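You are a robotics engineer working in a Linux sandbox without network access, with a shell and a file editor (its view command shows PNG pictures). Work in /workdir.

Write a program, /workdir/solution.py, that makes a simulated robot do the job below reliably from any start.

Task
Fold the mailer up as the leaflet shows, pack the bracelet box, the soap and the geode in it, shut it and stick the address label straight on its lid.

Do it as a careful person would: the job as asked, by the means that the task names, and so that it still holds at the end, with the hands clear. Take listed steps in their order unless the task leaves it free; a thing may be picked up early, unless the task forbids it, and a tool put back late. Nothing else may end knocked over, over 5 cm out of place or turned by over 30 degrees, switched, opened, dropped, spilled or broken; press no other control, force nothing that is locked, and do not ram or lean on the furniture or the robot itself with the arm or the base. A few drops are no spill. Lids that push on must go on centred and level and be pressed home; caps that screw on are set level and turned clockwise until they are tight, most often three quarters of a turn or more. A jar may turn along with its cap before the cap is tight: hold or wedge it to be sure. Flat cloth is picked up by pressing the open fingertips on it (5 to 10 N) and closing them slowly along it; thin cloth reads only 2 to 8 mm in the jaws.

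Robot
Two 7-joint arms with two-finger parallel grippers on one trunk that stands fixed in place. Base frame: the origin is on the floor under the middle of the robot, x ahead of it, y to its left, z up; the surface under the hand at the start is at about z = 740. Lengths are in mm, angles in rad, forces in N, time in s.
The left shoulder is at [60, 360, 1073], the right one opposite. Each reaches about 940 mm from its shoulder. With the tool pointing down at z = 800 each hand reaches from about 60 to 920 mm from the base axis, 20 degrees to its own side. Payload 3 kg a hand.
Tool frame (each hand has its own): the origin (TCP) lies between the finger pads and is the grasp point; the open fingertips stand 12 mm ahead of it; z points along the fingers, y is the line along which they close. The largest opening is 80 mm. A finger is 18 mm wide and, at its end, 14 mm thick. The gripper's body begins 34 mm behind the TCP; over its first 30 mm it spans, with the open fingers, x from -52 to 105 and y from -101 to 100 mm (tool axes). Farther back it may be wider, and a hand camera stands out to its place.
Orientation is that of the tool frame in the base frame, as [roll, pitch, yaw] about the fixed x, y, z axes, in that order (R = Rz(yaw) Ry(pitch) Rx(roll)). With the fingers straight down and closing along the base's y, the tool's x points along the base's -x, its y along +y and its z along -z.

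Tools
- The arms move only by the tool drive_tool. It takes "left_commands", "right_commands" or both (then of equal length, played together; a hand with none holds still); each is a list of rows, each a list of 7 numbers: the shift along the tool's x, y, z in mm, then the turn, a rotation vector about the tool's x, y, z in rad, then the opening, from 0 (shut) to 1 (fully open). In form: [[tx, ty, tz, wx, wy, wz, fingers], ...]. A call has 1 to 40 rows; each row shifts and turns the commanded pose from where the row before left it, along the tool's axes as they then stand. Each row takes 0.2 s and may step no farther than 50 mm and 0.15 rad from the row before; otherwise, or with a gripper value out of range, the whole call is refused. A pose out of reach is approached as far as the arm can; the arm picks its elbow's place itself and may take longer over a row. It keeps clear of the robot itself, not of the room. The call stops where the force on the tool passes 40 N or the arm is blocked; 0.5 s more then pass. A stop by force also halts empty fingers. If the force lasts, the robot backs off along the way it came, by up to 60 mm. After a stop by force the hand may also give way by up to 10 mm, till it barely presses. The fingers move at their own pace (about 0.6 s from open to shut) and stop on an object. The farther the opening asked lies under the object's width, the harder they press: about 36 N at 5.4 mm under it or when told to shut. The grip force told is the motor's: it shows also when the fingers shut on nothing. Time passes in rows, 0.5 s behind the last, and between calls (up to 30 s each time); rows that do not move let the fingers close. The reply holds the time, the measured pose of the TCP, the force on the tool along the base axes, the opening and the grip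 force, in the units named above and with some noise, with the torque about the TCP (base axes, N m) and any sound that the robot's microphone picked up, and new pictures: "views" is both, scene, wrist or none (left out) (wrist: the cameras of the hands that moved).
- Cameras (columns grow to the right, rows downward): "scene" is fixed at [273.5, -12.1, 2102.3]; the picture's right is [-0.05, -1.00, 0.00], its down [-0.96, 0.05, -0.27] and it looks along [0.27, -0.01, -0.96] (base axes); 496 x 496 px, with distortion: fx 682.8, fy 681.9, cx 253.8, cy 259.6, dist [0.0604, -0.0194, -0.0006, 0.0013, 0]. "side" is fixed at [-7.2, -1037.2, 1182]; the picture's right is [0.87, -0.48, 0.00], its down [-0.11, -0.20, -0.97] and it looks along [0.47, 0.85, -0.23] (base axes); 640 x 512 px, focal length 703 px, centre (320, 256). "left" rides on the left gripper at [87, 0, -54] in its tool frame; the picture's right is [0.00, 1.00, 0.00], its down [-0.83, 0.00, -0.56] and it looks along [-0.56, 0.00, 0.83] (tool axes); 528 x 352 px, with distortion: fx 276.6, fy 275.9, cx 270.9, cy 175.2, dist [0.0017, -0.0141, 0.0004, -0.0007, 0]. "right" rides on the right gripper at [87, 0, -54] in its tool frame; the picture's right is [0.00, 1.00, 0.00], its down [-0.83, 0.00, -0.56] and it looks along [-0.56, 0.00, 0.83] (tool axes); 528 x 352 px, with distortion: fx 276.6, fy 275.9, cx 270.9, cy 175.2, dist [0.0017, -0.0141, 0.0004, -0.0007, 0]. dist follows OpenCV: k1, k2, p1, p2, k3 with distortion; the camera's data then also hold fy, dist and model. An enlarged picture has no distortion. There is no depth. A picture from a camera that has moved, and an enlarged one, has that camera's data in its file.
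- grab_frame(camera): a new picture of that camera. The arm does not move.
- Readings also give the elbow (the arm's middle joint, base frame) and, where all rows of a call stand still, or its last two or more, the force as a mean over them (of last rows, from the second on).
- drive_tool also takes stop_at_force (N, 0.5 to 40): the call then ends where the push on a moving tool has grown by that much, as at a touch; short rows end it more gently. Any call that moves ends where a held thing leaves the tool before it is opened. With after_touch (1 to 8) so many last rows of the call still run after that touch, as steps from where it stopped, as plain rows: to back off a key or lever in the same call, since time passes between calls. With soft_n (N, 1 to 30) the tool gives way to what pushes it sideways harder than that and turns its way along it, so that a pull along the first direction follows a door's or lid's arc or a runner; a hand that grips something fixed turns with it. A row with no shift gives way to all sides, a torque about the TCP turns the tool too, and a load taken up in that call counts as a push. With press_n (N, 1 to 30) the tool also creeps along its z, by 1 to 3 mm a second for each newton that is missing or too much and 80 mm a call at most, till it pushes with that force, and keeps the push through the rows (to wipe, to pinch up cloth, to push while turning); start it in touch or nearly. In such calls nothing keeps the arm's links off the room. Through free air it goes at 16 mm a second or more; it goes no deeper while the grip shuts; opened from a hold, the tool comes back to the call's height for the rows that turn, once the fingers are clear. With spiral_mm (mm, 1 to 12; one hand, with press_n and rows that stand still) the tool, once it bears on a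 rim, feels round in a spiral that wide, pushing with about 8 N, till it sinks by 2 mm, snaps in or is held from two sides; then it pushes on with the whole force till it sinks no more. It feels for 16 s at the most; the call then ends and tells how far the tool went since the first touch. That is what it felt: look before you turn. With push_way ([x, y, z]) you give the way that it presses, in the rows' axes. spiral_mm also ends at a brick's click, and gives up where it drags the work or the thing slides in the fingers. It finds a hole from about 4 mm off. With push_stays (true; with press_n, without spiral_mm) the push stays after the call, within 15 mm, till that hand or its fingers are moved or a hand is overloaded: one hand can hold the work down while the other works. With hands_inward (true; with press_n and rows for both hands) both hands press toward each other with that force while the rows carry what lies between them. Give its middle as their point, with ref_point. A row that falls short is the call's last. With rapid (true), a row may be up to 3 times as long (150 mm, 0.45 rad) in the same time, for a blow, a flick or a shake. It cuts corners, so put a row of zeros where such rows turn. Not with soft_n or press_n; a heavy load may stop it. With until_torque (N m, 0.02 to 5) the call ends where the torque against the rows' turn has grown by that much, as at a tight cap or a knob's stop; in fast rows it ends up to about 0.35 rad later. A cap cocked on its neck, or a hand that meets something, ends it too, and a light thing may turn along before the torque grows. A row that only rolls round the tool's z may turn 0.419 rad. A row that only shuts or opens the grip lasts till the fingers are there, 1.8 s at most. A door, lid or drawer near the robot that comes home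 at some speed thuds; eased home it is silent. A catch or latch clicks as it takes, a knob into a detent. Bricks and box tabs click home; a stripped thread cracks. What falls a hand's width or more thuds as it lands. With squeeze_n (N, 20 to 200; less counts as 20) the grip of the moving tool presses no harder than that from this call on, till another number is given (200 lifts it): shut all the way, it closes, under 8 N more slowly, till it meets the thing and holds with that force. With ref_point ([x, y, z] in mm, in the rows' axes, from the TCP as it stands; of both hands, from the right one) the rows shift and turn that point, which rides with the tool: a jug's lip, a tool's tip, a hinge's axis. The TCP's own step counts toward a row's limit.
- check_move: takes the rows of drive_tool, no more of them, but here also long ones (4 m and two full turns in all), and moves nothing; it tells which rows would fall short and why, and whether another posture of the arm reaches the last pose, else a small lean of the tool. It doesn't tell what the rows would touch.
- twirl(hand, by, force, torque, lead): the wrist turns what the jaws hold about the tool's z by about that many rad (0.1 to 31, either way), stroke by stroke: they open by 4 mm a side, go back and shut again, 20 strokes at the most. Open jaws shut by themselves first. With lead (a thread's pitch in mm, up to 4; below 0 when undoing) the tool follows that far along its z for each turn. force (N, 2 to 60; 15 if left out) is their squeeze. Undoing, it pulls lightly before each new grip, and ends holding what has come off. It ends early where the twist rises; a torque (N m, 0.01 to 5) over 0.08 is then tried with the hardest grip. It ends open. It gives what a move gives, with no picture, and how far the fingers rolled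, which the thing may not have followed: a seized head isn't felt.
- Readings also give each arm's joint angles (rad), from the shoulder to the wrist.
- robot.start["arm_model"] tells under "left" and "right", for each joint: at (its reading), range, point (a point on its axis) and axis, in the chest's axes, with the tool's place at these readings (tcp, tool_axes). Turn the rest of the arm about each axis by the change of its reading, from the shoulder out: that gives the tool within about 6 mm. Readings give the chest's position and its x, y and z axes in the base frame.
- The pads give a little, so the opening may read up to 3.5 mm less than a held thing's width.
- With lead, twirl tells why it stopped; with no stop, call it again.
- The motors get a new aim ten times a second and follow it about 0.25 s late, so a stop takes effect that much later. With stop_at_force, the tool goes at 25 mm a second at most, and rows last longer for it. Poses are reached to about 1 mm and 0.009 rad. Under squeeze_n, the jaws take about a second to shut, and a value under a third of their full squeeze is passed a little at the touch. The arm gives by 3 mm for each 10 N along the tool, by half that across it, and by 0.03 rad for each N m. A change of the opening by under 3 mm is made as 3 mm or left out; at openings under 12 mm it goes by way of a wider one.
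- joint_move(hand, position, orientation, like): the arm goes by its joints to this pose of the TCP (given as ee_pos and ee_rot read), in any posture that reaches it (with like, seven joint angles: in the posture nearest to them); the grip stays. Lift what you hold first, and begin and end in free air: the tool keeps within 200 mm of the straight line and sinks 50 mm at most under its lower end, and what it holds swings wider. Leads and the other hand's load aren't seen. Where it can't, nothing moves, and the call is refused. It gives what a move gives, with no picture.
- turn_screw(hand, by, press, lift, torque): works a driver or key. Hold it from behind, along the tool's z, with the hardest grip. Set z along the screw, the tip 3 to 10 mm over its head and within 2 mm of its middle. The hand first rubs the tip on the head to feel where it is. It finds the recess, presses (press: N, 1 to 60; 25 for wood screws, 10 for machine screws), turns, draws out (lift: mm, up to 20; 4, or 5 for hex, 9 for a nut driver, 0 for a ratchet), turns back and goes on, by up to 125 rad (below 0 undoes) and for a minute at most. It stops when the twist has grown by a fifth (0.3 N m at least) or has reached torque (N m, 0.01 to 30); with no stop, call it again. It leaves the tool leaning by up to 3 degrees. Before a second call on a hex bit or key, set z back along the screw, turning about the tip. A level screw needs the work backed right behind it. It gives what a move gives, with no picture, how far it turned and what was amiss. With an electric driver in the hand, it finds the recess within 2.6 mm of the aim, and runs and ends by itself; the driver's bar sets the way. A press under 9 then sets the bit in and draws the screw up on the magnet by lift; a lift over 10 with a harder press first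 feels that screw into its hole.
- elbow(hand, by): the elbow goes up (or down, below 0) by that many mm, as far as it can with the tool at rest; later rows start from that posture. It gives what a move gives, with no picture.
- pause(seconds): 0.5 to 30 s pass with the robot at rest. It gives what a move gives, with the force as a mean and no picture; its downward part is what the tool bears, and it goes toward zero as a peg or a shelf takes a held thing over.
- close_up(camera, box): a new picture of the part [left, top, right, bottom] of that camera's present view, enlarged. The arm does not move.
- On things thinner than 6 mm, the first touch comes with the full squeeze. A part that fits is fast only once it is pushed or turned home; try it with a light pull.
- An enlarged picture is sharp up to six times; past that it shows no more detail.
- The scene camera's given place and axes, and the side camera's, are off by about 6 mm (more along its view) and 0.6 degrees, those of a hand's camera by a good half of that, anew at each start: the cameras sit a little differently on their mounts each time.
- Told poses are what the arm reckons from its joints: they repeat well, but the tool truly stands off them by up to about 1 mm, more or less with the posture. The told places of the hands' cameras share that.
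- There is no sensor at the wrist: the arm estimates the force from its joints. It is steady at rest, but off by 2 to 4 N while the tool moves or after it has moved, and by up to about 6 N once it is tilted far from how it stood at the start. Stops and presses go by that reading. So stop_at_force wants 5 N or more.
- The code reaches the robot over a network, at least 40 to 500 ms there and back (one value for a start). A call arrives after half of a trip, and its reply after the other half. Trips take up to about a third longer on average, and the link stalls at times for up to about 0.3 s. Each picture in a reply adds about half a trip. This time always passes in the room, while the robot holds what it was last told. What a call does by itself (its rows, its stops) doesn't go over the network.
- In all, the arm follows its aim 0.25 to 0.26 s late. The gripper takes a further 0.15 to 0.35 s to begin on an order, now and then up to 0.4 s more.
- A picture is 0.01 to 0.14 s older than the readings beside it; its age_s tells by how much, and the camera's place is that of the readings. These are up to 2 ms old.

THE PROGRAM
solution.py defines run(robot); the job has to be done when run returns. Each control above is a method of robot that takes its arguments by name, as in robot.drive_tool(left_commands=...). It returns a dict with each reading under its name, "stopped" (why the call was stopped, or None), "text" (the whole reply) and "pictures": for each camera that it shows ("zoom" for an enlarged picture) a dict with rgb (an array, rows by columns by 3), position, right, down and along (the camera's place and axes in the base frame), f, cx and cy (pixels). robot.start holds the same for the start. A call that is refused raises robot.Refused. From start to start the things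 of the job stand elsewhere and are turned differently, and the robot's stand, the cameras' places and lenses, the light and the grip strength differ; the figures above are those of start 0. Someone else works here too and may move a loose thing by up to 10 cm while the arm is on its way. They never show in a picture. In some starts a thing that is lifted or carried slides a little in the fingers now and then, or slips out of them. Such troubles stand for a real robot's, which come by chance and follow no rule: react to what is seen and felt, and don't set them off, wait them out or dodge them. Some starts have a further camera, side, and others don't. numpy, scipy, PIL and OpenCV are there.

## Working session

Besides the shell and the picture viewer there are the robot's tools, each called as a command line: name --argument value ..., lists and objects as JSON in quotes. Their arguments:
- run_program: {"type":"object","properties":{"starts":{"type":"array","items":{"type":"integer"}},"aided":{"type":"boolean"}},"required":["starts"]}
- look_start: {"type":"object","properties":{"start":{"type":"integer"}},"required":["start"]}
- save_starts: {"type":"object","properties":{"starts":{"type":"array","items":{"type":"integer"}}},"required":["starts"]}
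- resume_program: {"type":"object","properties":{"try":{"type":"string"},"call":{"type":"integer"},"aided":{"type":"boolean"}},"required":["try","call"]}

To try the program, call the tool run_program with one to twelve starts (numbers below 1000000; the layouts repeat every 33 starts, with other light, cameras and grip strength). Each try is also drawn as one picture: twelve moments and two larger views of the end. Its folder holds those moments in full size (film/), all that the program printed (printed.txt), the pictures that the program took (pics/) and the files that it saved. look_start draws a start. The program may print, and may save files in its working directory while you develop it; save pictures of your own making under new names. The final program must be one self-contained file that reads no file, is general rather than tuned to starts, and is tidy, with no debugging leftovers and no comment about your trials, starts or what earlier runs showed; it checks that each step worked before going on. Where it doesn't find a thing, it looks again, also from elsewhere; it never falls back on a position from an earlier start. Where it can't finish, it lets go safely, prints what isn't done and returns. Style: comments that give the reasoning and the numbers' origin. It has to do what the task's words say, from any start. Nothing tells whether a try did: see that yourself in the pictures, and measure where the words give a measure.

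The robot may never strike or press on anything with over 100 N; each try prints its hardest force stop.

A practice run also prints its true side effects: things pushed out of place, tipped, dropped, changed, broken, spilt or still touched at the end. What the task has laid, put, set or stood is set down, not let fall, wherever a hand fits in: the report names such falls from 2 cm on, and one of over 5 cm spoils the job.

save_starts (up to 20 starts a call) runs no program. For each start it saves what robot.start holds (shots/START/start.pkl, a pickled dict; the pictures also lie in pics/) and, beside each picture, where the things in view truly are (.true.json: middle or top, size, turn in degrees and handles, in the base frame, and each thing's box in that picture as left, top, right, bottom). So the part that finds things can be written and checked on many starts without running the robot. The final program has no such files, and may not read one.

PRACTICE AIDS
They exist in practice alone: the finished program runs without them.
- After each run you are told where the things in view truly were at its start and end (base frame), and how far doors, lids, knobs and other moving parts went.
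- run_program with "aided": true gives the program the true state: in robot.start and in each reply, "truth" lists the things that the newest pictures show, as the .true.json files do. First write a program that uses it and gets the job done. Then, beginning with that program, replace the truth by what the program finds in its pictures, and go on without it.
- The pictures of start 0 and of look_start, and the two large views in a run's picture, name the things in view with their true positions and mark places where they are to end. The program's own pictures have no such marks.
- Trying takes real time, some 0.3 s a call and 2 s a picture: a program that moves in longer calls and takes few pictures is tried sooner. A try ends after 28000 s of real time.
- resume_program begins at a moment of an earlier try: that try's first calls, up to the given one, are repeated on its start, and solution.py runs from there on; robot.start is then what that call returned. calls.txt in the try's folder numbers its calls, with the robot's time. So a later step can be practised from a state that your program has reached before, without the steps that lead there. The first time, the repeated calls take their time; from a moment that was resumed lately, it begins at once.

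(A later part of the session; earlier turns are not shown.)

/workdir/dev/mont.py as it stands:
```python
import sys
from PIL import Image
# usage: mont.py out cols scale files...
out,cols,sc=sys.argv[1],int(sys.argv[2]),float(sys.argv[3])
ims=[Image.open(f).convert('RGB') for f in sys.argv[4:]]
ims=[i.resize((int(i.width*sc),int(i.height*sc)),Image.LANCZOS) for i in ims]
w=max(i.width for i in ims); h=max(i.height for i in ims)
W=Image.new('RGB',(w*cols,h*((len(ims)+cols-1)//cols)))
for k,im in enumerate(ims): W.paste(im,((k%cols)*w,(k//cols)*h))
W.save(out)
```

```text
Done: the mailer is folded, packed, shut and labelled.

start 137: the program ran to its end; ended at 1370 s after 746 calls; force stops 0; side effects: none; picture: runs/124_start137/film.png
truly, at the start (base frame, mm): mailer middle [522.0, -21.0, 742.0], turned -102.0 degrees; bracelet box middle [432.0, 194.0, 749.0], turned 152.0 degrees; mailer inside top [525.0, -22.0, 743.0], turned -102.0 degrees; soap middle [559.0, 336.0, 749.0], turned 66.0 degrees; geode middle [591.0, 200.0, 751.0], turned -64.0 degrees; address label middle [607.0, -365.0, 815.0], turned -90.0 degrees; label feeder middle [667.0, -365.0, 777.0], turned -90.0 degrees; mailer right back ear middle [578.0, -149.0, 741.0], turned to 0.0 degrees (shut 90.0, open 0.0); mailer right lid wing middle [662.0, -156.0, 741.0], turned to 0.0 degrees (shut 90.0, open 0.0); mailer right inner wall middle [483.0, -204.0, 742.0], turned to -0.0 degrees (shut 90.0, open 0.0); mailer left inner wall middle [560.0, 162.0, 741.0], turned to -0.0 degrees (shut 90.0, open 0.0); mailer right wall top middle [490.0, -173.0, 742.0], turned to -0.0 degrees (shut 90.0, open 0.0); mailer left wall top middle [553.0, 131.0, 742.0], turned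 to -0.0 degrees (shut 90.0, open 0.0); mailer right outer wall middle [496.0, -141.0, 742.0], turned to -0.0 degrees (shut 90.0, open 0.0); mailer left front ear middle [465.0, 107.0, 742.0], turned to -0.0 degrees (shut 90.0, open 0.0); mailer left outer wall middle [547.0, 99.0, 742.0], turned to 0.0 degrees (shut 90.0, open 0.0)
truly, at the end (base frame, mm): mailer middle [522.0, 30.0, 741.0], turned -90.0 degrees; bracelet box middle [523.0, 75.0, 752.0], turned 90.0 degrees; mailer inside top [526.0, 30.0, 743.0], turned -90.0 degrees; soap middle [550.0, 12.0, 752.0], turned 1.0 degrees; geode middle [503.0, 5.0, 752.0], turned -173.0 degrees; address label middle [522.0, 18.0, 799.0], turned -89.0 degrees; mailer right wall top middle [523.0, -60.0, 799.0], turned to 92.7 degrees (shut 90.0, open 0.0); mailer left wall top middle [522.0, 121.0, 800.0], turned to 90.2 degrees (shut 90.0, open 0.0); mailer right front ear middle [492.0, -60.0, 769.0], turned to 89.5 degrees (shut 90.0, open 0.0); mailer right lid wing middle [524.0, -52.0, 776.0], turned to 88.9 degrees (shut 90.0, open 0.0); mailer left front ear middle [491.0, 120.0, 769.0], turned to 89.5 degrees (shut 90.0, open 0.0); mailer left lid wing middle [523.0, 113.0, 776.0], turned to 88.9 degrees (shut 90.0, open 0.0); mailer right outer wall middle [523.0, -63.0, 771.0], turned to 89.5 degrees (shut 90.0, open 0.0); mailer left outer wall middle [522.0, 124.0, 771.0], turned to 89.5 degrees (shut 90.0, open 0.0); mailer right inner wall middle [523.0, -56.0, 771.0], turned to 86.6 degrees (shut 90.0, open 0.0); mailer left inner wall middle [522.0, 117.0, 771.0], turned to 89.1 degrees (shut 90.0, open 0.0)
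truly, parts that move: mailer right back ear turns from 90 (shut) to 0 (open) degrees: 0 at the start, 0 to 140 on the way, 89.5 at the end; mailer right lid wing turns from 90 (shut) to 0 (open) degrees: 0 at the start, 0 to 149.6 on the way, 88.9 at the end; mailer right inner wall turns from 90 (shut) to 0 (open) degrees: -0 at the start, -0 to 110.1 on the way, 86.6 at the end; mailer left inner wall turns from 90 (shut) to 0 (open) degrees: -0 at the start, -0 to 108.1 on the way, 89.1 at the end; mailer right wall top turns from 90 (shut) to 0 (open) degrees: -0 at the start, -0.4 to 99.2 on the way, 92.7 at the end; mailer left wall top turns from 90 (shut) to 0 (open) degrees: -0 at the start, -0.4 to 99 on the way, 90.2 at the end; mailer right outer wall turns from 90 (shut) to 0 (open) degrees: -0 at the start, -0 to 90.4 on the way, 89.5 at the end; mailer left front ear turns from 90 (shut) to 0 (open) degrees: -0 at the start, -6.2 to 141.9 on the way, 89.5 at the end
Done: the mailer is folded, packed, shut and labelled.

start 139: the program ran to its end; ended at 1349 s after 738 calls; force stops 1, the hardest at 40 N; side effects: none; picture: runs/124_start139/film.png
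truly, at the start (base frame, mm): mailer middle [502.0, -34.0, 741.0], turned -98.0 degrees; bracelet box middle [523.0, 309.0, 749.0], turned 108.0 degrees; mailer inside top [506.0, -35.0, 743.0], turned -98.0 degrees; soap middle [631.0, 192.0, 749.0], turned 11.0 degrees; geode middle [740.0, 96.0, 749.0], turned 101.0 degrees; address label middle [480.0, -433.0, 815.0], turned -118.0 degrees; mailer right lid wing middle [652.0, -159.0, 741.0], turned to 0.0 degrees (shut 90.0, open 0.0); mailer right back ear middle [568.0, -158.0, 741.0], turned to 0.0 degrees (shut 90.0, open 0.0); mailer right inner wall middle [477.0, -219.0, 741.0], turned to 0.0 degrees (shut 90.0, open 0.0); mailer right wall top middle [481.0, -188.0, 741.0], turned to 0.0 degrees (shut 90.0, open 0.0); mailer right outer wall middle [486.0, -156.0, 741.0], turned to -0.0 degrees (shut 90.0, open 0.0); label feeder middle [533.0, -461.0, 777.0], turned -118.0 degrees; mailer lid middle [665.0, -56.0, 741.0], turned to -0.0 degrees (shut 90.0, open 0.0); mailer back wall middle [585.0, -45.0, 741.0], turned to -0.0 degrees (shut 90.0, open 0.0); mailer left inner wall middle [527.0, 151.0, 741.0], turned to 0.0 degrees (shut 90.0, open 0.0); mailer tuck flap middle [742.0, -67.0, 741.0], turned to -0.0 degrees (shut 90.0, open 0.0)
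truly, at the end (base frame, mm): mailer middle [547.0, 2.0, 741.0], turned -90.0 degrees; bracelet box middle [546.0, 47.0, 752.0], turned 90.0 degrees; mailer inside top [551.0, 2.0, 743.0], turned -90.0 degrees; soap middle [576.0, -18.0, 752.0], turned 0.0 degrees; geode middle [529.0, -22.0, 752.0], turned -2.0 degrees; address label middle [547.0, -9.0, 799.0], turned -89.0 degrees; mailer right wall top middle [547.0, -88.0, 800.0], turned to 89.4 degrees (shut 90.0, open 0.0); mailer left wall top middle [547.0, 93.0, 800.0], turned to 89.5 degrees (shut 90.0, open 0.0); mailer right front ear middle [516.0, -88.0, 769.0], turned to 89.5 degrees (shut 90.0, open 0.0); mailer right lid wing middle [548.0, -80.0, 776.0], turned to 88.9 degrees (shut 90.0, open 0.0); mailer left front ear middle [516.0, 92.0, 769.0], turned to 89.5 degrees (shut 90.0, open 0.0); mailer left lid wing middle [547.0, 85.0, 776.0], turned to 88.9 degrees (shut 90.0, open 0.0); mailer right outer wall middle [547.0, -91.0, 771.0], turned to 89.5 degrees (shut 90.0, open 0.0); mailer left outer wall middle [547.0, 96.0, 771.0], turned to 89.5 degrees (shut 90.0, open 0.0); mailer right inner wall middle [547.0, -84.0, 771.0], turned to 89.9 degrees (shut 90.0, open 0.0); mailer left inner wall middle [547.0, 89.0, 771.0], turned to 89.8 degrees (shut 90.0, open 0.0)
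truly, parts that move: mailer right lid wing turns from 90 (shut) to 0 (open) degrees: 0 at the start, 0 to 151.1 on the way, 88.9 at the end; mailer right back ear turns from 90 (shut) to 0 (open) degrees: 0 at the start, 0 to 139.1 on the way, 89.5 at the end; mailer right inner wall turns from 90 (shut) to 0 (open) degrees: 0 at the start, 0 to 110.2 on the way, 89.9 at the end; mailer right wall top turns from 90 (shut) to 0 (open) degrees: 0 at the start, -0.3 to 99.1 on the way, 89.4 at the end; mailer right outer wall turns from 90 (shut) to 0 (open) degrees: -0 at the start, -0 to 90.4 on the way, 89.5 at the end; mailer lid turns from 90 (shut) to 0 (open) degrees: -0 at the start, -41.8 to 91.5 on the way, 91.1 at the end; mailer back wall turns from 90 (shut) to 0 (open) degrees: -0 at the start, -0 to 131.7 on the way, 91.1 at the end; mailer left inner wall turns from 90 (shut) to 0 (open) degrees: 0 at the start, 0 to 108.6 on the way, 89.8 at the end
Done: the mailer is folded, packed, shut and labelled.

start 140: the program ran to its end; ended at 1500 s after 753 calls; force stops 1, the hardest at 40 N; side effects: none; picture: runs/124_start140/film.png
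truly, at the start (base frame, mm): mailer middle [670.0, -34.0, 742.0], turned 10.0 degrees; bracelet box middle [496.0, 378.0, 749.0], turned -161.0 degrees; mailer inside top [669.0, -30.0, 743.0], turned 10.0 degrees; soap middle [595.0, 311.0, 749.0], turned -37.0 degrees; geode middle [727.0, 355.0, 749.0], turned -80.0 degrees; address label middle [522.0, -299.0, 815.0], turned -102.0 degrees; label feeder middle [580.0, -311.0, 777.0], turned -102.0 degrees; mailer left front ear middle [573.0, -134.0, 742.0], turned to -0.0 degrees (shut 90.0, open 0.0); mailer front wall middle [685.0, -115.0, 742.0], turned to -0.0 degrees (shut 90.0, open 0.0); mailer left outer wall middle [549.0, -56.0, 742.0], turned to -0.0 degrees (shut 90.0, open 0.0); mailer right front ear middle [796.0, -93.0, 742.0], turned to -0.0 degrees (shut 90.0, open 0.0); mailer left wall top middle [518.0, -62.0, 742.0], turned to -0.0 degrees (shut 90.0, open 0.0); mailer left inner wall middle [486.0, -67.0, 742.0], turned to -0.0 degrees (shut 90.0, open 0.0); mailer right outer wall middle [790.0, -11.0, 742.0], turned to -0.0 degrees (shut 90.0, open 0.0); mailer left lid wing middle [539.0, 110.0, 742.0], turned to -0.0 degrees (shut 90.0, open 0.0); mailer tuck flap middle [626.0, 205.0, 741.0], turned to 0.0 degrees (shut 90.0, open 0.0)
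truly, at the end (base frame, mm): mailer middle [578.0, 76.0, 741.0], turned -91.0 degrees; bracelet box middle [577.0, 121.0, 752.0], turned -90.0 degrees; mailer inside top [582.0, 75.0, 743.0], turned -91.0 degrees; soap middle [604.0, 54.0, 752.0], turned 180.0 degrees; geode middle [558.0, 52.0, 752.0], turned 170.0 degrees; address label middle [579.0, 63.0, 800.0], turned -91.0 degrees; mailer right wall top middle [577.0, -15.0, 800.0], turned to 88.1 degrees (shut 90.0, open 0.0); mailer left wall top middle [580.0, 166.0, 799.0], turned to 92.0 degrees (shut 90.0, open 0.0); mailer right lid wing middle [578.0, -7.0, 777.0], turned to 89.3 degrees (shut 90.0, open 0.0); mailer right front ear middle [547.0, -14.0, 769.0], turned to 89.5 degrees (shut 90.0, open 0.0); mailer left front ear middle [549.0, 166.0, 769.0], turned to 89.5 degrees (shut 90.0, open 0.0); mailer left lid wing middle [580.0, 158.0, 777.0], turned to 88.9 degrees (shut 90.0, open 0.0); mailer right outer wall middle [577.0, -18.0, 771.0], turned to 89.5 degrees (shut 90.0, open 0.0); mailer left outer wall middle [580.0, 169.0, 771.0], turned to 89.5 degrees (shut 90.0, open 0.0); mailer right inner wall middle [577.0, -11.0, 771.0], turned to 91.2 degrees (shut 90.0, open 0.0); mailer left inner wall middle [579.0, 162.0, 771.0], turned to 87.3 degrees (shut 90.0, open 0.0)
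truly, parts that move: mailer left front ear turns from 90 (shut) to 0 (open) degrees: -0 at the start, -7.8 to 142.4 on the way, 89.5 at the end; mailer front wall turns from 90 (shut) to 0 (open) degrees: -0 at the start, -0 to 138.6 on the way, 89.3 at the end; mailer left outer wall turns from 90 (shut) to 0 (open) degrees: -0 at the start, -0 to 90.4 on the way, 89.5 at the end; mailer right front ear turns from 90 (shut) to 0 (open) degrees: -0 at the start, -7.8 to 142.5 on the way, 89.5 at the end; mailer left wall top turns from 90 (shut) to 0 (open) degrees: -0 at the start, -0.4 to 99.2 on the way, 92 at the end; mailer left inner wall turns from 90 (shut) to 0 (open) degrees: -0 at the start, -0 to 107.3 on the way, 87.3 at the end; mailer right outer wall turns from 90 (shut) to 0 (open) degrees: -0 at the start, -0 to 90.4 on the way, 89.5 at the end; mailer left lid wing turns from 90 (shut) to 0 (open) degrees: -0 at the start, -5 to 149.7 on the way, 88.9 at the end
fold the front wall: not right yet
Done: the mailer is folded, packed, shut and labelled.

start 142: the program ran to its end; ended at 1422 s after 717 calls; force stops 0; side effects: none; picture: runs/124_start142/film.png
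truly, at the start (base frame, mm): mailer middle [602.0, 74.0, 741.0], turned -100.0 degrees; bracelet box middle [530.0, 467.0, 749.0], turned 21.0 degrees; mailer inside top [606.0, 74.0, 743.0], turned -100.0 degrees; soap middle [704.0, 350.0, 749.0], turned 118.0 degrees; geode middle [805.0, 278.0, 749.0], turned -82.0 degrees; address label middle [742.0, -193.0, 815.0], turned -129.0 degrees; mailer left front ear middle [541.0, 200.0, 741.0], turned to -0.0 degrees (shut 90.0, open 0.0); label feeder middle [789.0, -231.0, 777.0], turned -129.0 degrees; mailer left inner wall middle [634.0, 258.0, 741.0], turned to 0.0 degrees (shut 90.0, open 0.0); mailer left wall top middle [628.0, 227.0, 741.0], turned to 0.0 degrees (shut 90.0, open 0.0); mailer right back ear middle [663.0, -52.0, 741.0], turned to 0.0 degrees (shut 90.0, open 0.0); mailer right lid wing middle [747.0, -56.0, 741.0], turned to 0.0 degrees (shut 90.0, open 0.0); mailer left outer wall middle [623.0, 195.0, 741.0], turned to -0.0 degrees (shut 90.0, open 0.0); mailer right inner wall middle [570.0, -110.0, 741.0], turned to 0.0 degrees (shut 90.0, open 0.0); mailer right wall top middle [575.0, -78.0, 741.0], turned to 0.0 degrees (shut 90.0, open 0.0); mailer right outer wall middle [581.0, -46.0, 741.0], turned to -0.0 degrees (shut 90.0, open 0.0)
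truly, at the end (base frame, mm): mailer middle [546.0, 32.0, 741.0], turned -88.0 degrees; bracelet box middle [548.0, 73.0, 752.0], turned 92.0 degrees; mailer inside top [550.0, 32.0, 743.0], turned -88.0 degrees; soap middle [575.0, 12.0, 752.0], turned 2.0 degrees; geode middle [529.0, 5.0, 752.0], turned -7.0 degrees; address label middle [549.0, 21.0, 799.0], turned -86.0 degrees; mailer left wall top middle [543.0, 122.0, 800.0], turned to 89.8 degrees (shut 90.0, open 0.0); mailer right wall top middle [549.0, -59.0, 800.0], turned to 89.5 degrees (shut 90.0, open 0.0); mailer right front ear middle [518.0, -60.0, 769.0], turned to 89.5 degrees (shut 90.0, open 0.0); mailer left lid wing middle [544.0, 114.0, 776.0], turned to 88.9 degrees (shut 90.0, open 0.0); mailer left front ear middle [512.0, 121.0, 769.0], turned to 89.5 degrees (shut 90.0, open 0.0); mailer right lid wing middle [549.0, -51.0, 776.0], turned to 88.9 degrees (shut 90.0, open 0.0); mailer left outer wall middle [543.0, 125.0, 771.0], turned to 89.5 degrees (shut 90.0, open 0.0); mailer right outer wall middle [549.0, -62.0, 771.0], turned to 89.5 degrees (shut 90.0, open 0.0); mailer left inner wall middle [543.0, 118.0, 771.0], turned to 89.5 degrees (shut 90.0, open 0.0); mailer right inner wall middle [549.0, -55.0, 771.0], turned to 89.8 degrees (shut 90.0, open 0.0)
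truly, parts that move: mailer left front ear turns from 90 (shut) to 0 (open) degrees: -0 at the start, -6.3 to 141.9 on the way, 89.5 at the end; mailer left inner wall turns from 90 (shut) to 0 (open) degrees: 0 at the start, 0 to 106.1 on the way, 89.5 at the end; mailer left wall top turns from 90 (shut) to 0 (open) degrees: 0 at the start, -0.3 to 98.1 on the way, 89.8 at the end; mailer right back ear turns from 90 (shut) to 0 (open) degrees: 0 at the start, 0 to 140.4 on the way, 89.5 at the end; mailer right lid wing turns from 90 (shut) to 0 (open) degrees: 0 at the start, 0 to 150.1 on the way, 88.9 at the end; mailer left outer wall turns from 90 (shut) to 0 (open) degrees: -0 at the start, -0.2 to 90.4 on the way, 89.5 at the end; mailer right inner wall turns from 90 (shut) to 0 (open) degrees: 0 at the start, 0 to 109.5 on the way, 89.8 at the end; mailer right wall top turns from 90 (shut) to 0 (open) degrees: 0 at the start, -0.3 to 99 on the way, 89.5 at the end
clear the ground: the thing slipped out of the fingers
Done: the mailer is folded, packed, shut and labelled.

start 143: the program ran to its end; ended at 1186 s after 710 calls; force stops 0; side effects: none; picture: runs/124_start143/film.png
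truly, at the start (base frame, mm): mailer middle [619.0, -85.0, 742.0], turned -68.0 degrees; bracelet box middle [567.0, 256.0, 749.0], turned 58.0 degrees; mailer inside top [623.0, -84.0, 743.0], turned -68.0 degrees; soap middle [716.0, 211.0, 749.0], turned -117.0 degrees; geode middle [792.0, 308.0, 749.0], turned 87.0 degrees; address label middle [495.0, -317.0, 815.0], turned -96.0 degrees; mailer left inner wall middle [549.0, 88.0, 742.0], turned to -0.0 degrees (shut 90.0, open 0.0); mailer left lid wing middle [733.0, 72.0, 742.0], turned to -0.0 degrees (shut 90.0, open 0.0); mailer left back ear middle [652.0, 51.0, 742.0], turned to -0.0 degrees (shut 90.0, open 0.0); mailer left wall top middle [561.0, 58.0, 742.0], turned to -0.0 degrees (shut 90.0, open 0.0); mailer left outer wall middle [573.0, 28.0, 742.0], turned to -0.0 degrees (shut 90.0, open 0.0); label feeder middle [555.0, -322.0, 777.0], turned -96.0 degrees; mailer front wall middle [543.0, -116.0, 742.0], turned to -0.0 degrees (shut 90.0, open 0.0); mailer right front ear middle [586.0, -221.0, 742.0], turned to -0.0 degrees (shut 90.0, open 0.0); red candle middle [619.0, 554.0, 774.0], turned -90.0 degrees; mailer left front ear middle [501.0, -11.0, 742.0], turned to -0.0 degrees (shut 90.0, open 0.0)
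truly, at the end (base frame, mm): mailer middle [599.0, 52.0, 741.0], turned -89.0 degrees; bracelet box middle [599.0, 96.0, 752.0], turned 91.0 degrees; mailer inside top [603.0, 52.0, 743.0], turned -89.0 degrees; soap middle [624.0, 32.0, 752.0], turned 179.0 degrees; geode middle [576.0, 28.0, 752.0], turned 177.0 degrees; address label middle [599.0, 40.0, 799.0], turned -88.0 degrees; mailer left wall top middle [598.0, 142.0, 800.0], turned to 89.9 degrees (shut 90.0, open 0.0); mailer right wall top middle [600.0, -38.0, 800.0], turned to 89.2 degrees (shut 90.0, open 0.0); mailer left front ear middle [567.0, 142.0, 769.0], turned to 89.5 degrees (shut 90.0, open 0.0); mailer left lid wing middle [599.0, 134.0, 776.0], turned to 88.9 degrees (shut 90.0, open 0.0); mailer left outer wall middle [598.0, 146.0, 771.0], turned to 89.5 degrees (shut 90.0, open 0.0); mailer right lid wing middle [600.0, -30.0, 776.0], turned to 88.9 degrees (shut 90.0, open 0.0); mailer right outer wall middle [600.0, -41.0, 771.0], turned to 89.5 degrees (shut 90.0, open 0.0); mailer left inner wall middle [598.0, 138.0, 771.0], turned to 89.4 degrees (shut 90.0, open 0.0); mailer right inner wall middle [600.0, -34.0, 771.0], turned to 90.1 degrees (shut 90.0, open 0.0); mailer left back ear middle [627.0, 142.0, 769.0], turned to 89.5 degrees (shut 90.0, open 0.0)
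truly, parts that move: mailer left inner wall turns from 90 (shut) to 0 (open) degrees: -0 at the start, -0 to 107.3 on the way, 89.4 at the end; mailer left lid wing turns from 90 (shut) to 0 (open) degrees: -0 at the start, -5.7 to 150.5 on the way, 88.9 at the end; mailer left back ear turns from 90 (shut) to 0 (open) degrees: -0 at the start, -0 to 138.1 on the way, 89.5 at the end; mailer left wall top turns from 90 (shut) to 0 (open) degrees: -0 at the start, -0.4 to 98.2 on the way, 89.9 at the end; mailer left outer wall turns from 90 (shut) to 0 (open) degrees: -0 at the start, -0.1 to 90.4 on the way, 89.5 at the end; mailer front wall turns from 90 (shut) to 0 (open) degrees: -0 at the start, -0 to 137.9 on the way, 89.4 at the end; mailer right front ear turns from 90 (shut) to 0 (open) degrees: -0 at the start, -6.5 to 141.8 on the way, 89.5 at the end; mailer left front ear turns from 90 (shut) to 0 (open) degrees: -0 at the start, -6.5 to 142.9 on the way, 89.5 at the end
Done: the mailer is folded, packed, shut and labelled.

start 145: the program ran to its end; ended at 1255 s after 763 calls; force stops 1, the hardest at 40 N; side effects: none; picture: runs/124_start145/film.png
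truly, at the start (base frame, mm): mailer middle [595.0, 83.0, 741.0], turned -90.0 degrees; bracelet box middle [712.0, 391.0, 749.0], turned 57.0 degrees; mailer inside top [599.0, 83.0, 743.0], turned -90.0 degrees; soap middle [858.0, 266.0, 749.0], turned 78.0 degrees; geode middle [574.0, 291.0, 752.0], turned 157.0 degrees; address label middle [699.0, -288.0, 815.0], turned -112.0 degrees; mailer left inner wall middle [597.0, 270.0, 741.0], turned to 0.0 degrees (shut 90.0, open 0.0); mailer right inner wall middle [593.0, -103.0, 741.0], turned to 0.0 degrees (shut 90.0, open 0.0); mailer right wall top middle [594.0, -72.0, 741.0], turned to 0.0 degrees (shut 90.0, open 0.0); mailer left wall top middle [596.0, 238.0, 741.0], turned to -0.0 degrees (shut 90.0, open 0.0); mailer right back ear middle [676.0, -31.0, 741.0], turned to 0.0 degrees (shut 90.0, open 0.0); mailer right outer wall middle [594.0, -39.0, 741.0], turned to 0.0 degrees (shut 90.0, open 0.0); mailer left front ear middle [514.0, 198.0, 741.0], turned to -0.0 degrees (shut 90.0, open 0.0); mailer left outer wall middle [596.0, 206.0, 741.0], turned to -0.0 degrees (shut 90.0, open 0.0); mailer right lid wing middle [759.0, -21.0, 741.0], turned to 0.0 degrees (shut 90.0, open 0.0); mailer right front ear middle [512.0, -30.0, 741.0], turned to 0.0 degrees (shut 90.0, open 0.0)
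truly, at the end (base frame, mm): mailer middle [580.0, 94.0, 741.0], turned -90.0 degrees; bracelet box middle [580.0, 136.0, 752.0], turned 90.0 degrees; mailer inside top [584.0, 94.0, 743.0], turned -90.0 degrees; soap middle [609.0, 72.0, 752.0], turned 0.0 degrees; geode middle [562.0, 68.0, 752.0], turned -9.0 degrees; address label middle [581.0, 81.0, 799.0], turned -88.0 degrees; mailer left wall top middle [580.0, 184.0, 799.0], turned to 91.5 degrees (shut 90.0, open 0.0); mailer right wall top middle [580.0, 4.0, 800.0], turned to 86.8 degrees (shut 90.0, open 0.0); mailer left front ear middle [550.0, 184.0, 769.0], turned to 89.5 degrees (shut 90.0, open 0.0); mailer left lid wing middle [581.0, 177.0, 776.0], turned to 88.9 degrees (shut 90.0, open 0.0); mailer right front ear middle [550.0, 4.0, 769.0], turned to 89.5 degrees (shut 90.0, open 0.0); mailer left outer wall middle [580.0, 188.0, 771.0], turned to 89.5 degrees (shut 90.0, open 0.0); mailer right lid wing middle [581.0, 12.0, 776.0], turned to 89.0 degrees (shut 90.0, open 0.0); mailer right outer wall middle [580.0, 1.0, 771.0], turned to 89.5 degrees (shut 90.0, open 0.0); mailer left inner wall middle [580.0, 181.0, 771.0], turned to 87.8 degrees (shut 90.0, open 0.0); mailer right inner wall middle [580.0, 8.0, 771.0], turned to 92.5 degrees (shut 90.0, open 0.0)
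truly, parts that move: mailer left inner wall turns from 90 (shut) to 0 (open) degrees: 0 at the start, 0 to 106.8 on the way, 87.8 at the end; mailer right inner wall turns from 90 (shut) to 0 (open) degrees: 0 at the start, 0 to 111 on the way, 92.5 at the end; mailer right wall top turns from 90 (shut) to 0 (open) degrees: 0 at the start, -0.3 to 99.1 on the way, 86.8 at the end; mailer left wall top turns from 90 (shut) to 0 (open) degrees: -0 at the start, -0.4 to 98.9 on the way, 91.5 at the end; mailer right back ear turns from 90 (shut) to 0 (open) degrees: 0 at the start, 0 to 139 on the way, 89.5 at the end; mailer right outer wall turns from 90 (shut) to 0 (open) degrees: 0 at the start, 0 to 90.5 on the way, 89.5 at the end; mailer left front ear turns from 90 (shut) to 0 (open) degrees: -0 at the start, -5.4 to 142.1 on the way, 89.5 at the end; mailer left outer wall turns from 90 (shut) to 0 (open) degrees: -0 at the start, -0.4 to 90.4 on the way, 89.5 at the end
pack the soap: the thing slipped out of the fingers
Done: the mailer is folded, packed, shut and labelled.

start 146: the program ran to its end; ended at 1366 s after 748 calls; force stops 0; side effects: none; picture: runs/124_start146/film.png
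truly, at the start (base frame, mm): mailer middle [532.0, 34.0, 741.0], turned -125.0 degrees; bracelet box middle [425.0, 318.0, 749.0], turned -32.0 degrees; mailer inside top [535.0, 31.0, 743.0], turned -125.0 degrees; soap middle [699.0, 267.0, 749.0], turned 179.0 degrees; geode middle [547.0, 364.0, 749.0], turned -111.0 degrees; address label middle [412.0, -291.0, 815.0], turned -77.0 degrees; mailer right back ear middle [533.0, -106.0, 741.0], turned to 0.0 degrees (shut 90.0, open 0.0); mailer right lid wing middle [607.0, -146.0, 741.0], turned to 0.0 degrees (shut 90.0, open 0.0); mailer right outer wall middle [461.0, -66.0, 741.0], turned to -0.0 degrees (shut 90.0, open 0.0); mailer right wall top middle [442.0, -93.0, 741.0], turned to 0.0 degrees (shut 90.0, open 0.0); mailer right inner wall middle [424.0, -119.0, 741.0], turned to 0.0 degrees (shut 90.0, open 0.0); mailer back wall middle [600.0, -14.0, 741.0], turned to -0.0 degrees (shut 90.0, open 0.0); label feeder middle [470.0, -278.0, 777.0], turned -77.0 degrees; mailer lid middle [666.0, -62.0, 741.0], turned to -0.0 degrees (shut 90.0, open 0.0); mailer right front ear middle [400.0, -12.0, 741.0], turned to -0.0 degrees (shut 90.0, open 0.0); mailer tuck flap middle [729.0, -106.0, 741.0], turned to -0.0 degrees (shut 90.0, open 0.0)
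truly, at the end (base frame, mm): mailer middle [534.0, 108.0, 741.0], turned -89.0 degrees; bracelet box middle [534.0, 151.0, 752.0], turned -89.0 degrees; mailer inside top [538.0, 108.0, 743.0], turned -89.0 degrees; soap middle [560.0, 88.0, 752.0], turned 179.0 degrees; geode middle [513.0, 85.0, 752.0], turned 172.0 degrees; address label middle [535.0, 95.0, 799.0], turned -89.0 degrees; mailer right wall top middle [536.0, 18.0, 800.0], turned to 88.0 degrees (shut 90.0, open 0.0); mailer left wall top middle [533.0, 199.0, 800.0], turned to 90.4 degrees (shut 90.0, open 0.0); mailer right front ear middle [505.0, 18.0, 769.0], turned to 89.5 degrees (shut 90.0, open 0.0); mailer right lid wing middle [536.0, 26.0, 776.0], turned to 88.9 degrees (shut 90.0, open 0.0); mailer left front ear middle [503.0, 198.0, 769.0], turned to 89.5 degrees (shut 90.0, open 0.0); mailer left lid wing middle [534.0, 191.0, 776.0], turned to 88.9 degrees (shut 90.0, open 0.0); mailer right outer wall middle [536.0, 15.0, 771.0], turned to 89.5 degrees (shut 90.0, open 0.0); mailer left outer wall middle [533.0, 202.0, 771.0], turned to 89.5 degrees (shut 90.0, open 0.0); mailer right inner wall middle [535.0, 22.0, 771.0], turned to 91.3 degrees (shut 90.0, open 0.0); mailer left inner wall middle [533.0, 195.0, 771.0], turned to 88.9 degrees (shut 90.0, open 0.0)
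truly, parts that move: mailer right back ear turns from 90 (shut) to 0 (open) degrees: 0 at the start, 0 to 139.4 on the way, 89.5 at the end; mailer right lid wing turns from 90 (shut) to 0 (open) degrees: 0 at the start, 0 to 149.5 on the way, 88.9 at the end; mailer right outer wall turns from 90 (shut) to 0 (open) degrees: -0 at the start, -0 to 90.4 on the way, 89.5 at the end; mailer right wall top turns from 90 (shut) to 0 (open) degrees: 0 at the start, -0.3 to 98.7 on the way, 88 at the end; mailer right inner wall turns from 90 (shut) to 0 (open) degrees: 0 at the start, 0 to 110.5 on the way, 91.3 at the end; mailer back wall turns from 90 (shut) to 0 (open) degrees: -0 at the start, -0 to 131.8 on the way, 91.1 at the end; mailer lid turns from 90 (shut) to 0 (open) degrees: -0 at the start, -40 to 91.5 on the way, 91.2 at the end; mailer right front ear turns from 90 (shut) to 0 (open) degrees: -0 at the start, -6.3 to 143.1 on the way, 89.5 at the end
Done: the mailer is folded, packed, shut and labelled.

start 148: the program ran to its end; ended at 1265 s after 743 calls; force stops 0; side effects: none; picture: runs/124_start148/film.png
truly, at the start (base frame, mm): mailer middle [584.0, 39.0, 742.0], turned -124.0 degrees; bracelet box middle [544.0, 339.0, 749.0], turned -46.0 degrees; mailer inside top [587.0, 37.0, 743.0], turned -124.0 degrees; soap middle [570.0, 454.0, 749.0], turned -175.0 degrees; geode middle [770.0, 258.0, 749.0], turned 174.0 degrees; address label middle [648.0, -287.0, 815.0], turned -83.0 degrees; label feeder middle [708.0, -279.0, 777.0], turned -83.0 degrees; mailer right lid wing middle [665.0, -138.0, 742.0], turned to -0.0 degrees (shut 90.0, open 0.0); mailer right back ear middle [589.0, -101.0, 742.0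], turned to -0.0 degrees (shut 90.0, open 0.0); mailer lid middle [721.0, -52.0, 742.0], turned to 0.0 degrees (shut 90.0, open 0.0); mailer tuck flap middle [786.0, -95.0, 741.0], turned to 0.0 degrees (shut 90.0, open 0.0); mailer back wall middle [653.0, -7.0, 742.0], turned to -0.0 degrees (shut 90.0, open 0.0); mailer left front ear middle [579.0, 179.0, 742.0], turned to -0.0 degrees (shut 90.0, open 0.0); mailer right outer wall middle [516.0, -63.0, 742.0], turned to -0.0 degrees (shut 90.0, open 0.0); red candle middle [619.0, 654.0, 774.0], turned -90.0 degrees; mailer right wall top middle [498.0, -90.0, 742.0], turned to -0.0 degrees (shut 90.0, open 0.0)
truly, at the end (base frame, mm): mailer middle [578.0, 114.0, 741.0], turned -90.0 degrees; bracelet box middle [576.0, 157.0, 752.0], turned -90.0 degrees; mailer inside top [582.0, 114.0, 743.0], turned -90.0 degrees; soap middle [606.0, 92.0, 752.0], turned 180.0 degrees; geode middle [558.0, 90.0, 752.0], turned 172.0 degrees; address label middle [579.0, 102.0, 799.0], turned -89.0 degrees; mailer left wall top middle [578.0, 204.0, 799.0], turned to 91.3 degrees (shut 90.0, open 0.0); mailer right wall top middle [577.0, 24.0, 800.0], turned to 88.3 degrees (shut 90.0, open 0.0); mailer left front ear middle [547.0, 204.0, 769.0], turned to 89.5 degrees (shut 90.0, open 0.0); mailer left lid wing middle [579.0, 196.0, 776.0], turned to 88.9 degrees (shut 90.0, open 0.0); mailer right front ear middle [547.0, 24.0, 769.0], turned to 89.5 degrees (shut 90.0, open 0.0); mailer left outer wall middle [578.0, 207.0, 771.0], turned to 89.5 degrees (shut 90.0, open 0.0); mailer right lid wing middle [578.0, 31.0, 776.0], turned to 88.9 degrees (shut 90.0, open 0.0); mailer right outer wall middle [577.0,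 20.0, 771.0], turned to 89.5 degrees (shut 90.0, open 0.0); mailer left inner wall middle [578.0, 200.0, 771.0], turned to 88.0 degrees (shut 90.0, open 0.0); mailer right inner wall middle [577.0, 27.0, 771.0], turned to 91.0 degrees (shut 90.0, open 0.0)
truly, parts that move: mailer right lid wing turns from 90 (shut) to 0 (open) degrees: -0 at the start, -0 to 149.1 on the way, 88.9 at the end; mailer right back ear turns from 90 (shut) to 0 (open) degrees: -0 at the start, -0 to 141 on the way, 89.5 at the end; mailer lid turns from 90 (shut) to 0 (open) degrees: 0 at the start, -42.8 to 91.5 on the way, 91.5 at the end; mailer tuck flap turns from 90 (shut) to 0 (open) degrees: 0 at the start, 0 to 147.1 on the way, 88 at the end; mailer back wall turns from 90 (shut) to 0 (open) degrees: -0 at the start, -0 to 133.5 on the way, 91.1 at the end; mailer left front ear turns from 90 (shut) to 0 (open) degrees: -0 at the start, -7.1 to 141 on the way, 89.5 at the end; mailer right outer wall turns from 90 (shut) to 0 (open) degrees: -0 at the start, -0.1 to 90.5 on the way, 89.5 at the end; mailer right wall top turns from 90 (shut) to 0 (open) degrees: -0 at the start, -0.3 to 98.4 on the way, 88.3 at the end
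Done: the mailer is folded, packed, shut and labelled.
```

```bash
cd /workdir && grep -n -i "held thing\|thud" runs/124_start133/calls.txt | cut -c1-220 | head; ls runs/124_start133/pics/*.png | awk -F/ '{print $NF}' | tail -75 | tr '\n' ' '; head -c 600 runs/124_start133/calls.txt
```

```text
500_right.png 511_zoom.png 512_left.png 513_right.png 519_left.png 522_left.png 528_zoom.png 529_right.png 535_zoom.png 536_left.png 537_right.png 542_scene.png 543_left.png 544_right.png 547_left.png 550_left.png 556_zoom.png 557_right.png 571_left.png 576_left.png 579_left.png 582_left.png 585_left.png 588_left.png 594_zoom.png 595_right.png 605_left.png 610_left.png 613_left.png 619_zoom.png 620_right.png 627_zoom.png 628_left.png 629_right.png 634_scene.png 635_left.png 636_right.png 639_left.png 642_left.png 648_zoom.png 649_right.png 657_left.png 662_zoom.png 663_left.png 664_right.png 675_zoom.png 676_left.png 677_right.png 693_zoom.png 694_left.png 695_right.png 712_zoom.png 713_left.png 714_right.png 724_zoom.png 725_left.png 726_right.png 748_left.png 749_right.png 753_zoom.png 754_left.png 755_right.png 758_right.png 767_zoom.png 770_zoom.png 771_left.png 777_left.png 795_zoom.png 796_left.png 797_right.png 827_left.png 828_right.png 832_zoom.png 833_left.png 834_right.png 1 0.2 s check_move
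2 2.9 s drive_tool
3 3.3 s grab_frame
4 4.1 s grab_frame
5 4.7 s grab_frame
6 5.6 s check_move
7 9.7 s drive_tool
8 11.4 s joint_move
9 13.9 s joint_move
10 14.3 s grab_frame
11 14.9 s grab_frame
12 15.5 s check_move
13 17.9 s drive_tool
14 18.3 s grab_frame
15 18.9 s grab_frame
16 19.5 s check_move
17 23.8 s drive_tool
18 24.1 s grab_frame
19 24.7 s grab_frame
20 25.3 s check_move
21 27.8 s drive_tool
22 28.2 s grab_frame
23 28.8 s grab_frame
24 29.3 s check_move
25 31.8 s drive_tool
26 32.2 s grab_frame
27 32.8 s grab_frame
28 33.3 s grab_frame
29 36.9 s check_move
30 41.4
```

```bash
cd /workdir/runs/124_start133/pics && python3 /workdir/dev/mont.py /tmp/g133.png 3 0.9 613_left.png 619_zoom.png 627_zoom.png 639_left.png 642_left.png 657_left.png
```

```text
(no output)
```

View /tmp/g133.png

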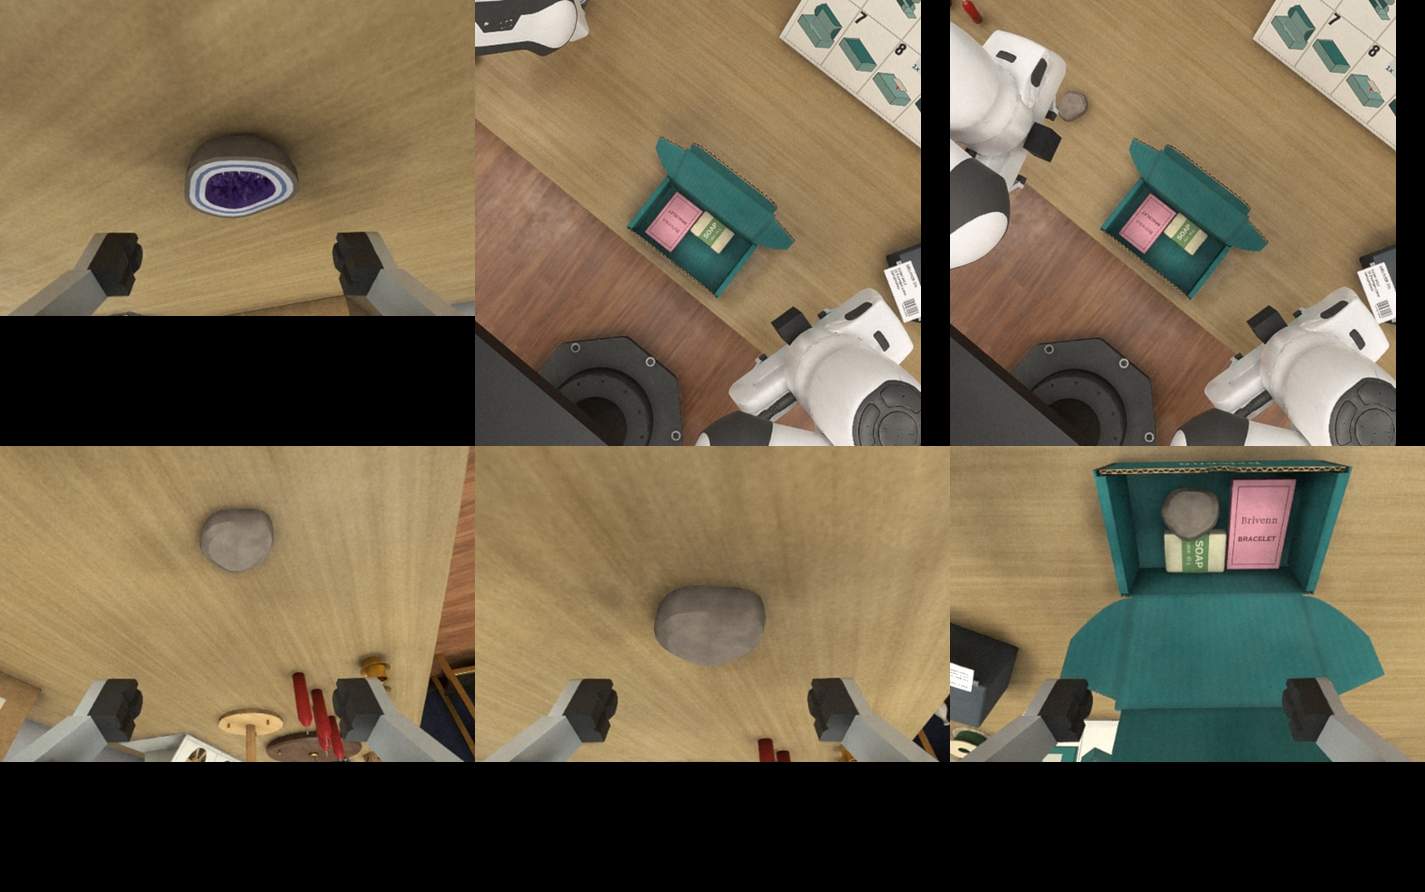

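run_program --starts '[149,151,152,154,155,157,158,160,161,163]'

```text
start 149: the program ran to its end; ended at 1339 s after 750 calls; force stops 1, the hardest at 45 N; side effects: none; picture: runs/125_start149/film.png
truly, at the start (base frame, mm): mailer middle [602.0, 39.0, 741.0], turned -107.0 degrees; bracelet box middle [584.0, 470.0, 749.0], turned 92.0 degrees; mailer inside top [606.0, 38.0, 743.0], turned -107.0 degrees; soap middle [590.0, 311.0, 749.0], turned 177.0 degrees; geode middle [851.0, 270.0, 749.0], turned -89.0 degrees; address label middle [752.0, -299.0, 815.0], turned -84.0 degrees; mailer right wall top middle [556.0, -109.0, 741.0], turned to 0.0 degrees (shut 90.0, open 0.0); mailer right outer wall middle [565.0, -78.0, 741.0], turned to -0.0 degrees (shut 90.0, open 0.0); mailer right inner wall middle [546.0, -139.0, 741.0], turned to 0.0 degrees (shut 90.0, open 0.0); mailer right front ear middle [490.0, -45.0, 741.0], turned to -0.0 degrees (shut 90.0, open 0.0); mailer right back ear middle [646.0, -94.0, 741.0], turned to 0.0 degrees (shut 90.0, open 0.0); mailer left front ear middle [558.0, 172.0, 741.0], turned to -0.0 degrees (shut 90.0, open 0.0); mailer left inner wall middle [658.0, 217.0, 741.0], turned to 0.0 degrees (shut 90.0, open 0.0); mailer front wall middle [523.0, 64.0, 741.0], turned to 0.0 degrees (shut 90.0, open 0.0); mailer left wall top middle [648.0, 187.0, 741.0], turned to 0.0 degrees (shut 90.0, open 0.0); mailer back wall middle [681.0, 14.0, 741.0], turned to -0.0 degrees (shut 90.0, open 0.0)
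truly, at the end (base frame, mm): mailer middle [583.0, 29.0, 741.0], turned -90.0 degrees; bracelet box middle [583.0, 73.0, 752.0], turned 91.0 degrees; mailer inside top [587.0, 29.0, 743.0], turned -90.0 degrees; soap middle [612.0, 10.0, 752.0], turned -179.0 degrees; geode middle [565.0, 2.0, 752.0], turned -176.0 degrees; address label middle [584.0, 18.0, 799.0], turned -90.0 degrees; mailer left wall top middle [582.0, 119.0, 800.0], turned to 89.8 degrees (shut 90.0, open 0.0); mailer right wall top middle [584.0, -61.0, 799.0], turned to 92.4 degrees (shut 90.0, open 0.0); mailer left front ear middle [552.0, 119.0, 769.0], turned to 89.5 degrees (shut 90.0, open 0.0); mailer right front ear middle [553.0, -61.0, 769.0], turned to 89.5 degrees (shut 90.0, open 0.0); mailer left lid wing middle [583.0, 111.0, 776.0], turned to 88.9 degrees (shut 90.0, open 0.0); mailer right lid wing middle [585.0, -53.0, 776.0], turned to 88.9 degrees (shut 90.0, open 0.0); mailer left outer wall middle [582.0, 123.0, 771.0], turned to 89.5 degrees (shut 90.0, open 0.0); mailer right outer wall middle [584.0, -64.0, 771.0], turned to 89.5 degrees (shut 90.0, open 0.0); mailer left inner wall middle [583.0, 115.0, 771.0], turned to 89.5 degrees (shut 90.0, open 0.0); mailer right inner wall middle [584.0, -57.0, 771.0], turned to 86.9 degrees (shut 90.0, open 0.0)
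truly, parts that move: mailer right wall top turns from 90 (shut) to 0 (open) degrees: 0 at the start, -0.3 to 99.3 on the way, 92.4 at the end; mailer right outer wall turns from 90 (shut) to 0 (open) degrees: -0 at the start, -0 to 90.4 on the way, 89.5 at the end; mailer right inner wall turns from 90 (shut) to 0 (open) degrees: 0 at the start, 0 to 107.8 on the way, 86.9 at the end; mailer right front ear turns from 90 (shut) to 0 (open) degrees: -0 at the start, -6.3 to 141.9 on the way, 89.5 at the end; mailer right back ear turns from 90 (shut) to 0 (open) degrees: 0 at the start, 0 to 140.4 on the way, 89.5 at the end; mailer left front ear turns from 90 (shut) to 0 (open) degrees: -0 at the start, -6.3 to 142.1 on the way, 89.5 at the end; mailer left inner wall turns from 90 (shut) to 0 (open) degrees: 0 at the start, 0 to 107.2 on the way, 89.5 at the end; mailer front wall turns from 90 (shut) to 0 (open) degrees: 0 at the start, 0 to 137.8 on the way, 89.4 at the end
Done: the mailer is folded, packed, shut and labelled.

start 151: the program ran to its end; ended at 1269 s after 769 calls; force stops 0; side effects: none; picture: runs/125_start151/film.png
truly, at the start (base frame, mm): mailer middle [553.0, -35.0, 741.0], turned -100.0 degrees; bracelet box middle [501.0, 275.0, 749.0], turned 54.0 degrees; mailer inside top [557.0, -36.0, 743.0], turned -100.0 degrees; soap middle [656.0, 259.0, 749.0], turned -48.0 degrees; geode middle [720.0, 174.0, 749.0], turned 99.0 degrees; address label middle [688.0, -344.0, 815.0], turned -73.0 degrees; mailer right inner wall middle [522.0, -219.0, 741.0], turned to 0.0 degrees (shut 90.0, open 0.0); mailer right wall top middle [527.0, -188.0, 741.0], turned to 0.0 degrees (shut 90.0, open 0.0); mailer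 right outer wall middle [532.0, -156.0, 741.0], turned to -0.0 degrees (shut 90.0, open 0.0); mailer right back ear middle [614.0, -161.0, 741.0], turned to 0.0 degrees (shut 90.0, open 0.0); mailer left inner wall middle [584.0, 149.0, 741.0], turned to 0.0 degrees (shut 90.0, open 0.0); mailer right front ear middle [453.0, -134.0, 741.0], turned to -0.0 degrees (shut 90.0, open 0.0); mailer left wall top middle [579.0, 118.0, 741.0], turned to 0.0 degrees (shut 90.0, open 0.0); mailer right lid wing middle [698.0, -164.0, 741.0], turned to 0.0 degrees (shut 90.0, open 0.0); mailer left outer wall middle [573.0, 86.0, 741.0], turned to -0.0 degrees (shut 90.0, open 0.0); label feeder middle [745.0, -327.0, 777.0], turned -73.0 degrees
truly, at the end (base frame, mm): mailer middle [535.0, 35.0, 741.0], turned -88.0 degrees; bracelet box middle [536.0, 76.0, 752.0], turned 91.0 degrees; mailer inside top [539.0, 35.0, 743.0], turned -88.0 degrees; soap middle [565.0, 14.0, 752.0], turned -179.0 degrees; geode middle [518.0, 8.0, 752.0], turned -1.0 degrees; address label middle [535.0, 22.0, 799.0], turned -87.0 degrees; mailer left wall top middle [532.0, 125.0, 799.0], turned to 92.2 degrees (shut 90.0, open 0.0); mailer right wall top middle [537.0, -55.0, 800.0], turned to 88.8 degrees (shut 90.0, open 0.0); mailer left lid wing middle [533.0, 117.0, 776.0], turned to 88.9 degrees (shut 90.0, open 0.0); mailer left front ear middle [502.0, 124.0, 769.0], turned to 89.5 degrees (shut 90.0, open 0.0); mailer left outer wall middle [532.0, 129.0, 771.0], turned to 89.5 degrees (shut 90.0, open 0.0); mailer right front ear middle [507.0, -56.0, 769.0], turned to 89.5 degrees (shut 90.0, open 0.0); mailer right lid wing middle [538.0, -47.0, 776.0], turned to 88.9 degrees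 (shut 90.0, open 0.0); mailer right outer wall middle [538.0, -58.0, 771.0], turned to 89.5 degrees (shut 90.0, open 0.0); mailer left inner wall middle [532.0, 121.0, 771.0], turned to 87.1 degrees (shut 90.0, open 0.0); mailer right inner wall middle [537.0, -51.0, 771.0], turned to 90.5 degrees (shut 90.0, open 0.0)
truly, parts that move: mailer right inner wall turns from 90 (shut) to 0 (open) degrees: 0 at the start, 0 to 107.9 on the way, 90.5 at the end; mailer right wall top turns from 90 (shut) to 0 (open) degrees: 0 at the start, -0.4 to 99 on the way, 88.8 at the end; mailer right outer wall turns from 90 (shut) to 0 (open) degrees: -0 at the start, -0 to 90.4 on the way, 89.5 at the end; mailer right back ear turns from 90 (shut) to 0 (open) degrees: 0 at the start, 0 to 139.7 on the way, 89.5 at the end; mailer left inner wall turns from 90 (shut) to 0 (open) degrees: 0 at the start, 0 to 106.9 on the way, 87.1 at the end; mailer right front ear turns from 90 (shut) to 0 (open) degrees: -0 at the start, -5.6 to 143.3 on the way, 89.5 at the end; mailer left wall top turns from 90 (shut) to 0 (open) degrees: 0 at the start, -0.4 to 98.2 on the way, 92.2 at the end; mailer right lid wing turns from 90 (shut) to 0 (open) degrees: 0 at the start, 0 to 150.7 on the way, 88.9 at the end
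Done: the mailer is folded, packed, shut and labelled.

start 152: the program ran to its end; ended at 1209 s after 696 calls; force stops 0; side effects: none; picture: runs/125_start152/film.png
truly, at the start (base frame, mm): mailer middle [631.0, 166.0, 742.0], turned -57.0 degrees; bracelet box middle [627.0, 408.0, 749.0], turned 41.0 degrees; mailer inside top [634.0, 169.0, 743.0], turned -57.0 degrees; soap middle [838.0, 294.0, 752.0], turned 30.0 degrees; geode middle [773.0, 400.0, 749.0], turned 62.0 degrees; address label middle [501.0, -210.0, 815.0], turned -96.0 degrees; mailer left inner wall middle [528.0, 322.0, 742.0], turned to -0.0 degrees (shut 90.0, open 0.0); mailer left wall top middle [545.0, 295.0, 742.0], turned to -0.0 degrees (shut 90.0, open 0.0); mailer right front ear middle [626.0, 27.0, 741.0], turned to -0.0 degrees (shut 90.0, open 0.0); label feeder middle [560.0, -216.0, 777.0], turned -96.0 degrees; mailer left outer wall middle [563.0, 269.0, 742.0], turned to -0.0 degrees (shut 90.0, open 0.0); mailer left front ear middle [500.0, 216.0, 741.0], turned to -0.0 degrees (shut 90.0, open 0.0); mailer front wall middle [562.0, 121.0, 741.0], turned to 0.0 degrees (shut 90.0, open 0.0); mailer left back ear middle [636.0, 306.0, 742.0], turned to 0.0 degrees (shut 90.0, open 0.0); mailer right outer wall middle [699.0, 64.0, 742.0], turned to -0.0 degrees (shut 90.0, open 0.0); mailer right wall top middle [716.0, 37.0, 742.0], turned to -0.0 degrees (shut 90.0, open 0.0)
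truly, at the end (base frame, mm): mailer middle [572.0, 171.0, 741.0], turned -90.0 degrees; bracelet box middle [572.0, 214.0, 752.0], turned 90.0 degrees; mailer inside top [576.0, 171.0, 743.0], turned -90.0 degrees; soap middle [601.0, 149.0, 752.0], turned 0.0 degrees; geode middle [553.0, 145.0, 752.0], turned -9.0 degrees; address label middle [501.0, -210.0, 815.0], turned -96.0 degrees; mailer right lid wing middle [649.0, 68.0, 848.0], turned to 0.0 degrees (shut 90.0, open 0.0); mailer left lid wing middle [648.0, 275.0, 848.0], turned to -1.5 degrees (shut 90.0, open 0.0); mailer tuck flap middle [647.0, 172.0, 908.0], turned to 84.9 degrees (shut 90.0, open 0.0); mailer right wall top middle [573.0, 81.0, 800.0], turned to 88.0 degrees (shut 90.0, open 0.0); mailer left wall top middle [572.0, 261.0, 799.0], turned to 93.5 degrees (shut 90.0, open 0.0); mailer right outer wall middle [573.0, 78.0, 771.0], turned to 89.5 degrees (shut 90.0, open 0.0); mailer lid middle [648.0, 172.0, 848.0], turned to -23.3 degrees (shut 90.0, open 0.0); mailer left outer wall middle [572.0, 265.0, 771.0], turned to 89.5 degrees (shut 90.0, open 0.0); mailer right front ear middle [542.0, 81.0, 769.0], turned to 89.5 degrees (shut 90.0, open 0.0); mailer right inner wall middle [573.0, 85.0, 771.0], turned to 91.3 degrees (shut 90.0, open 0.0)
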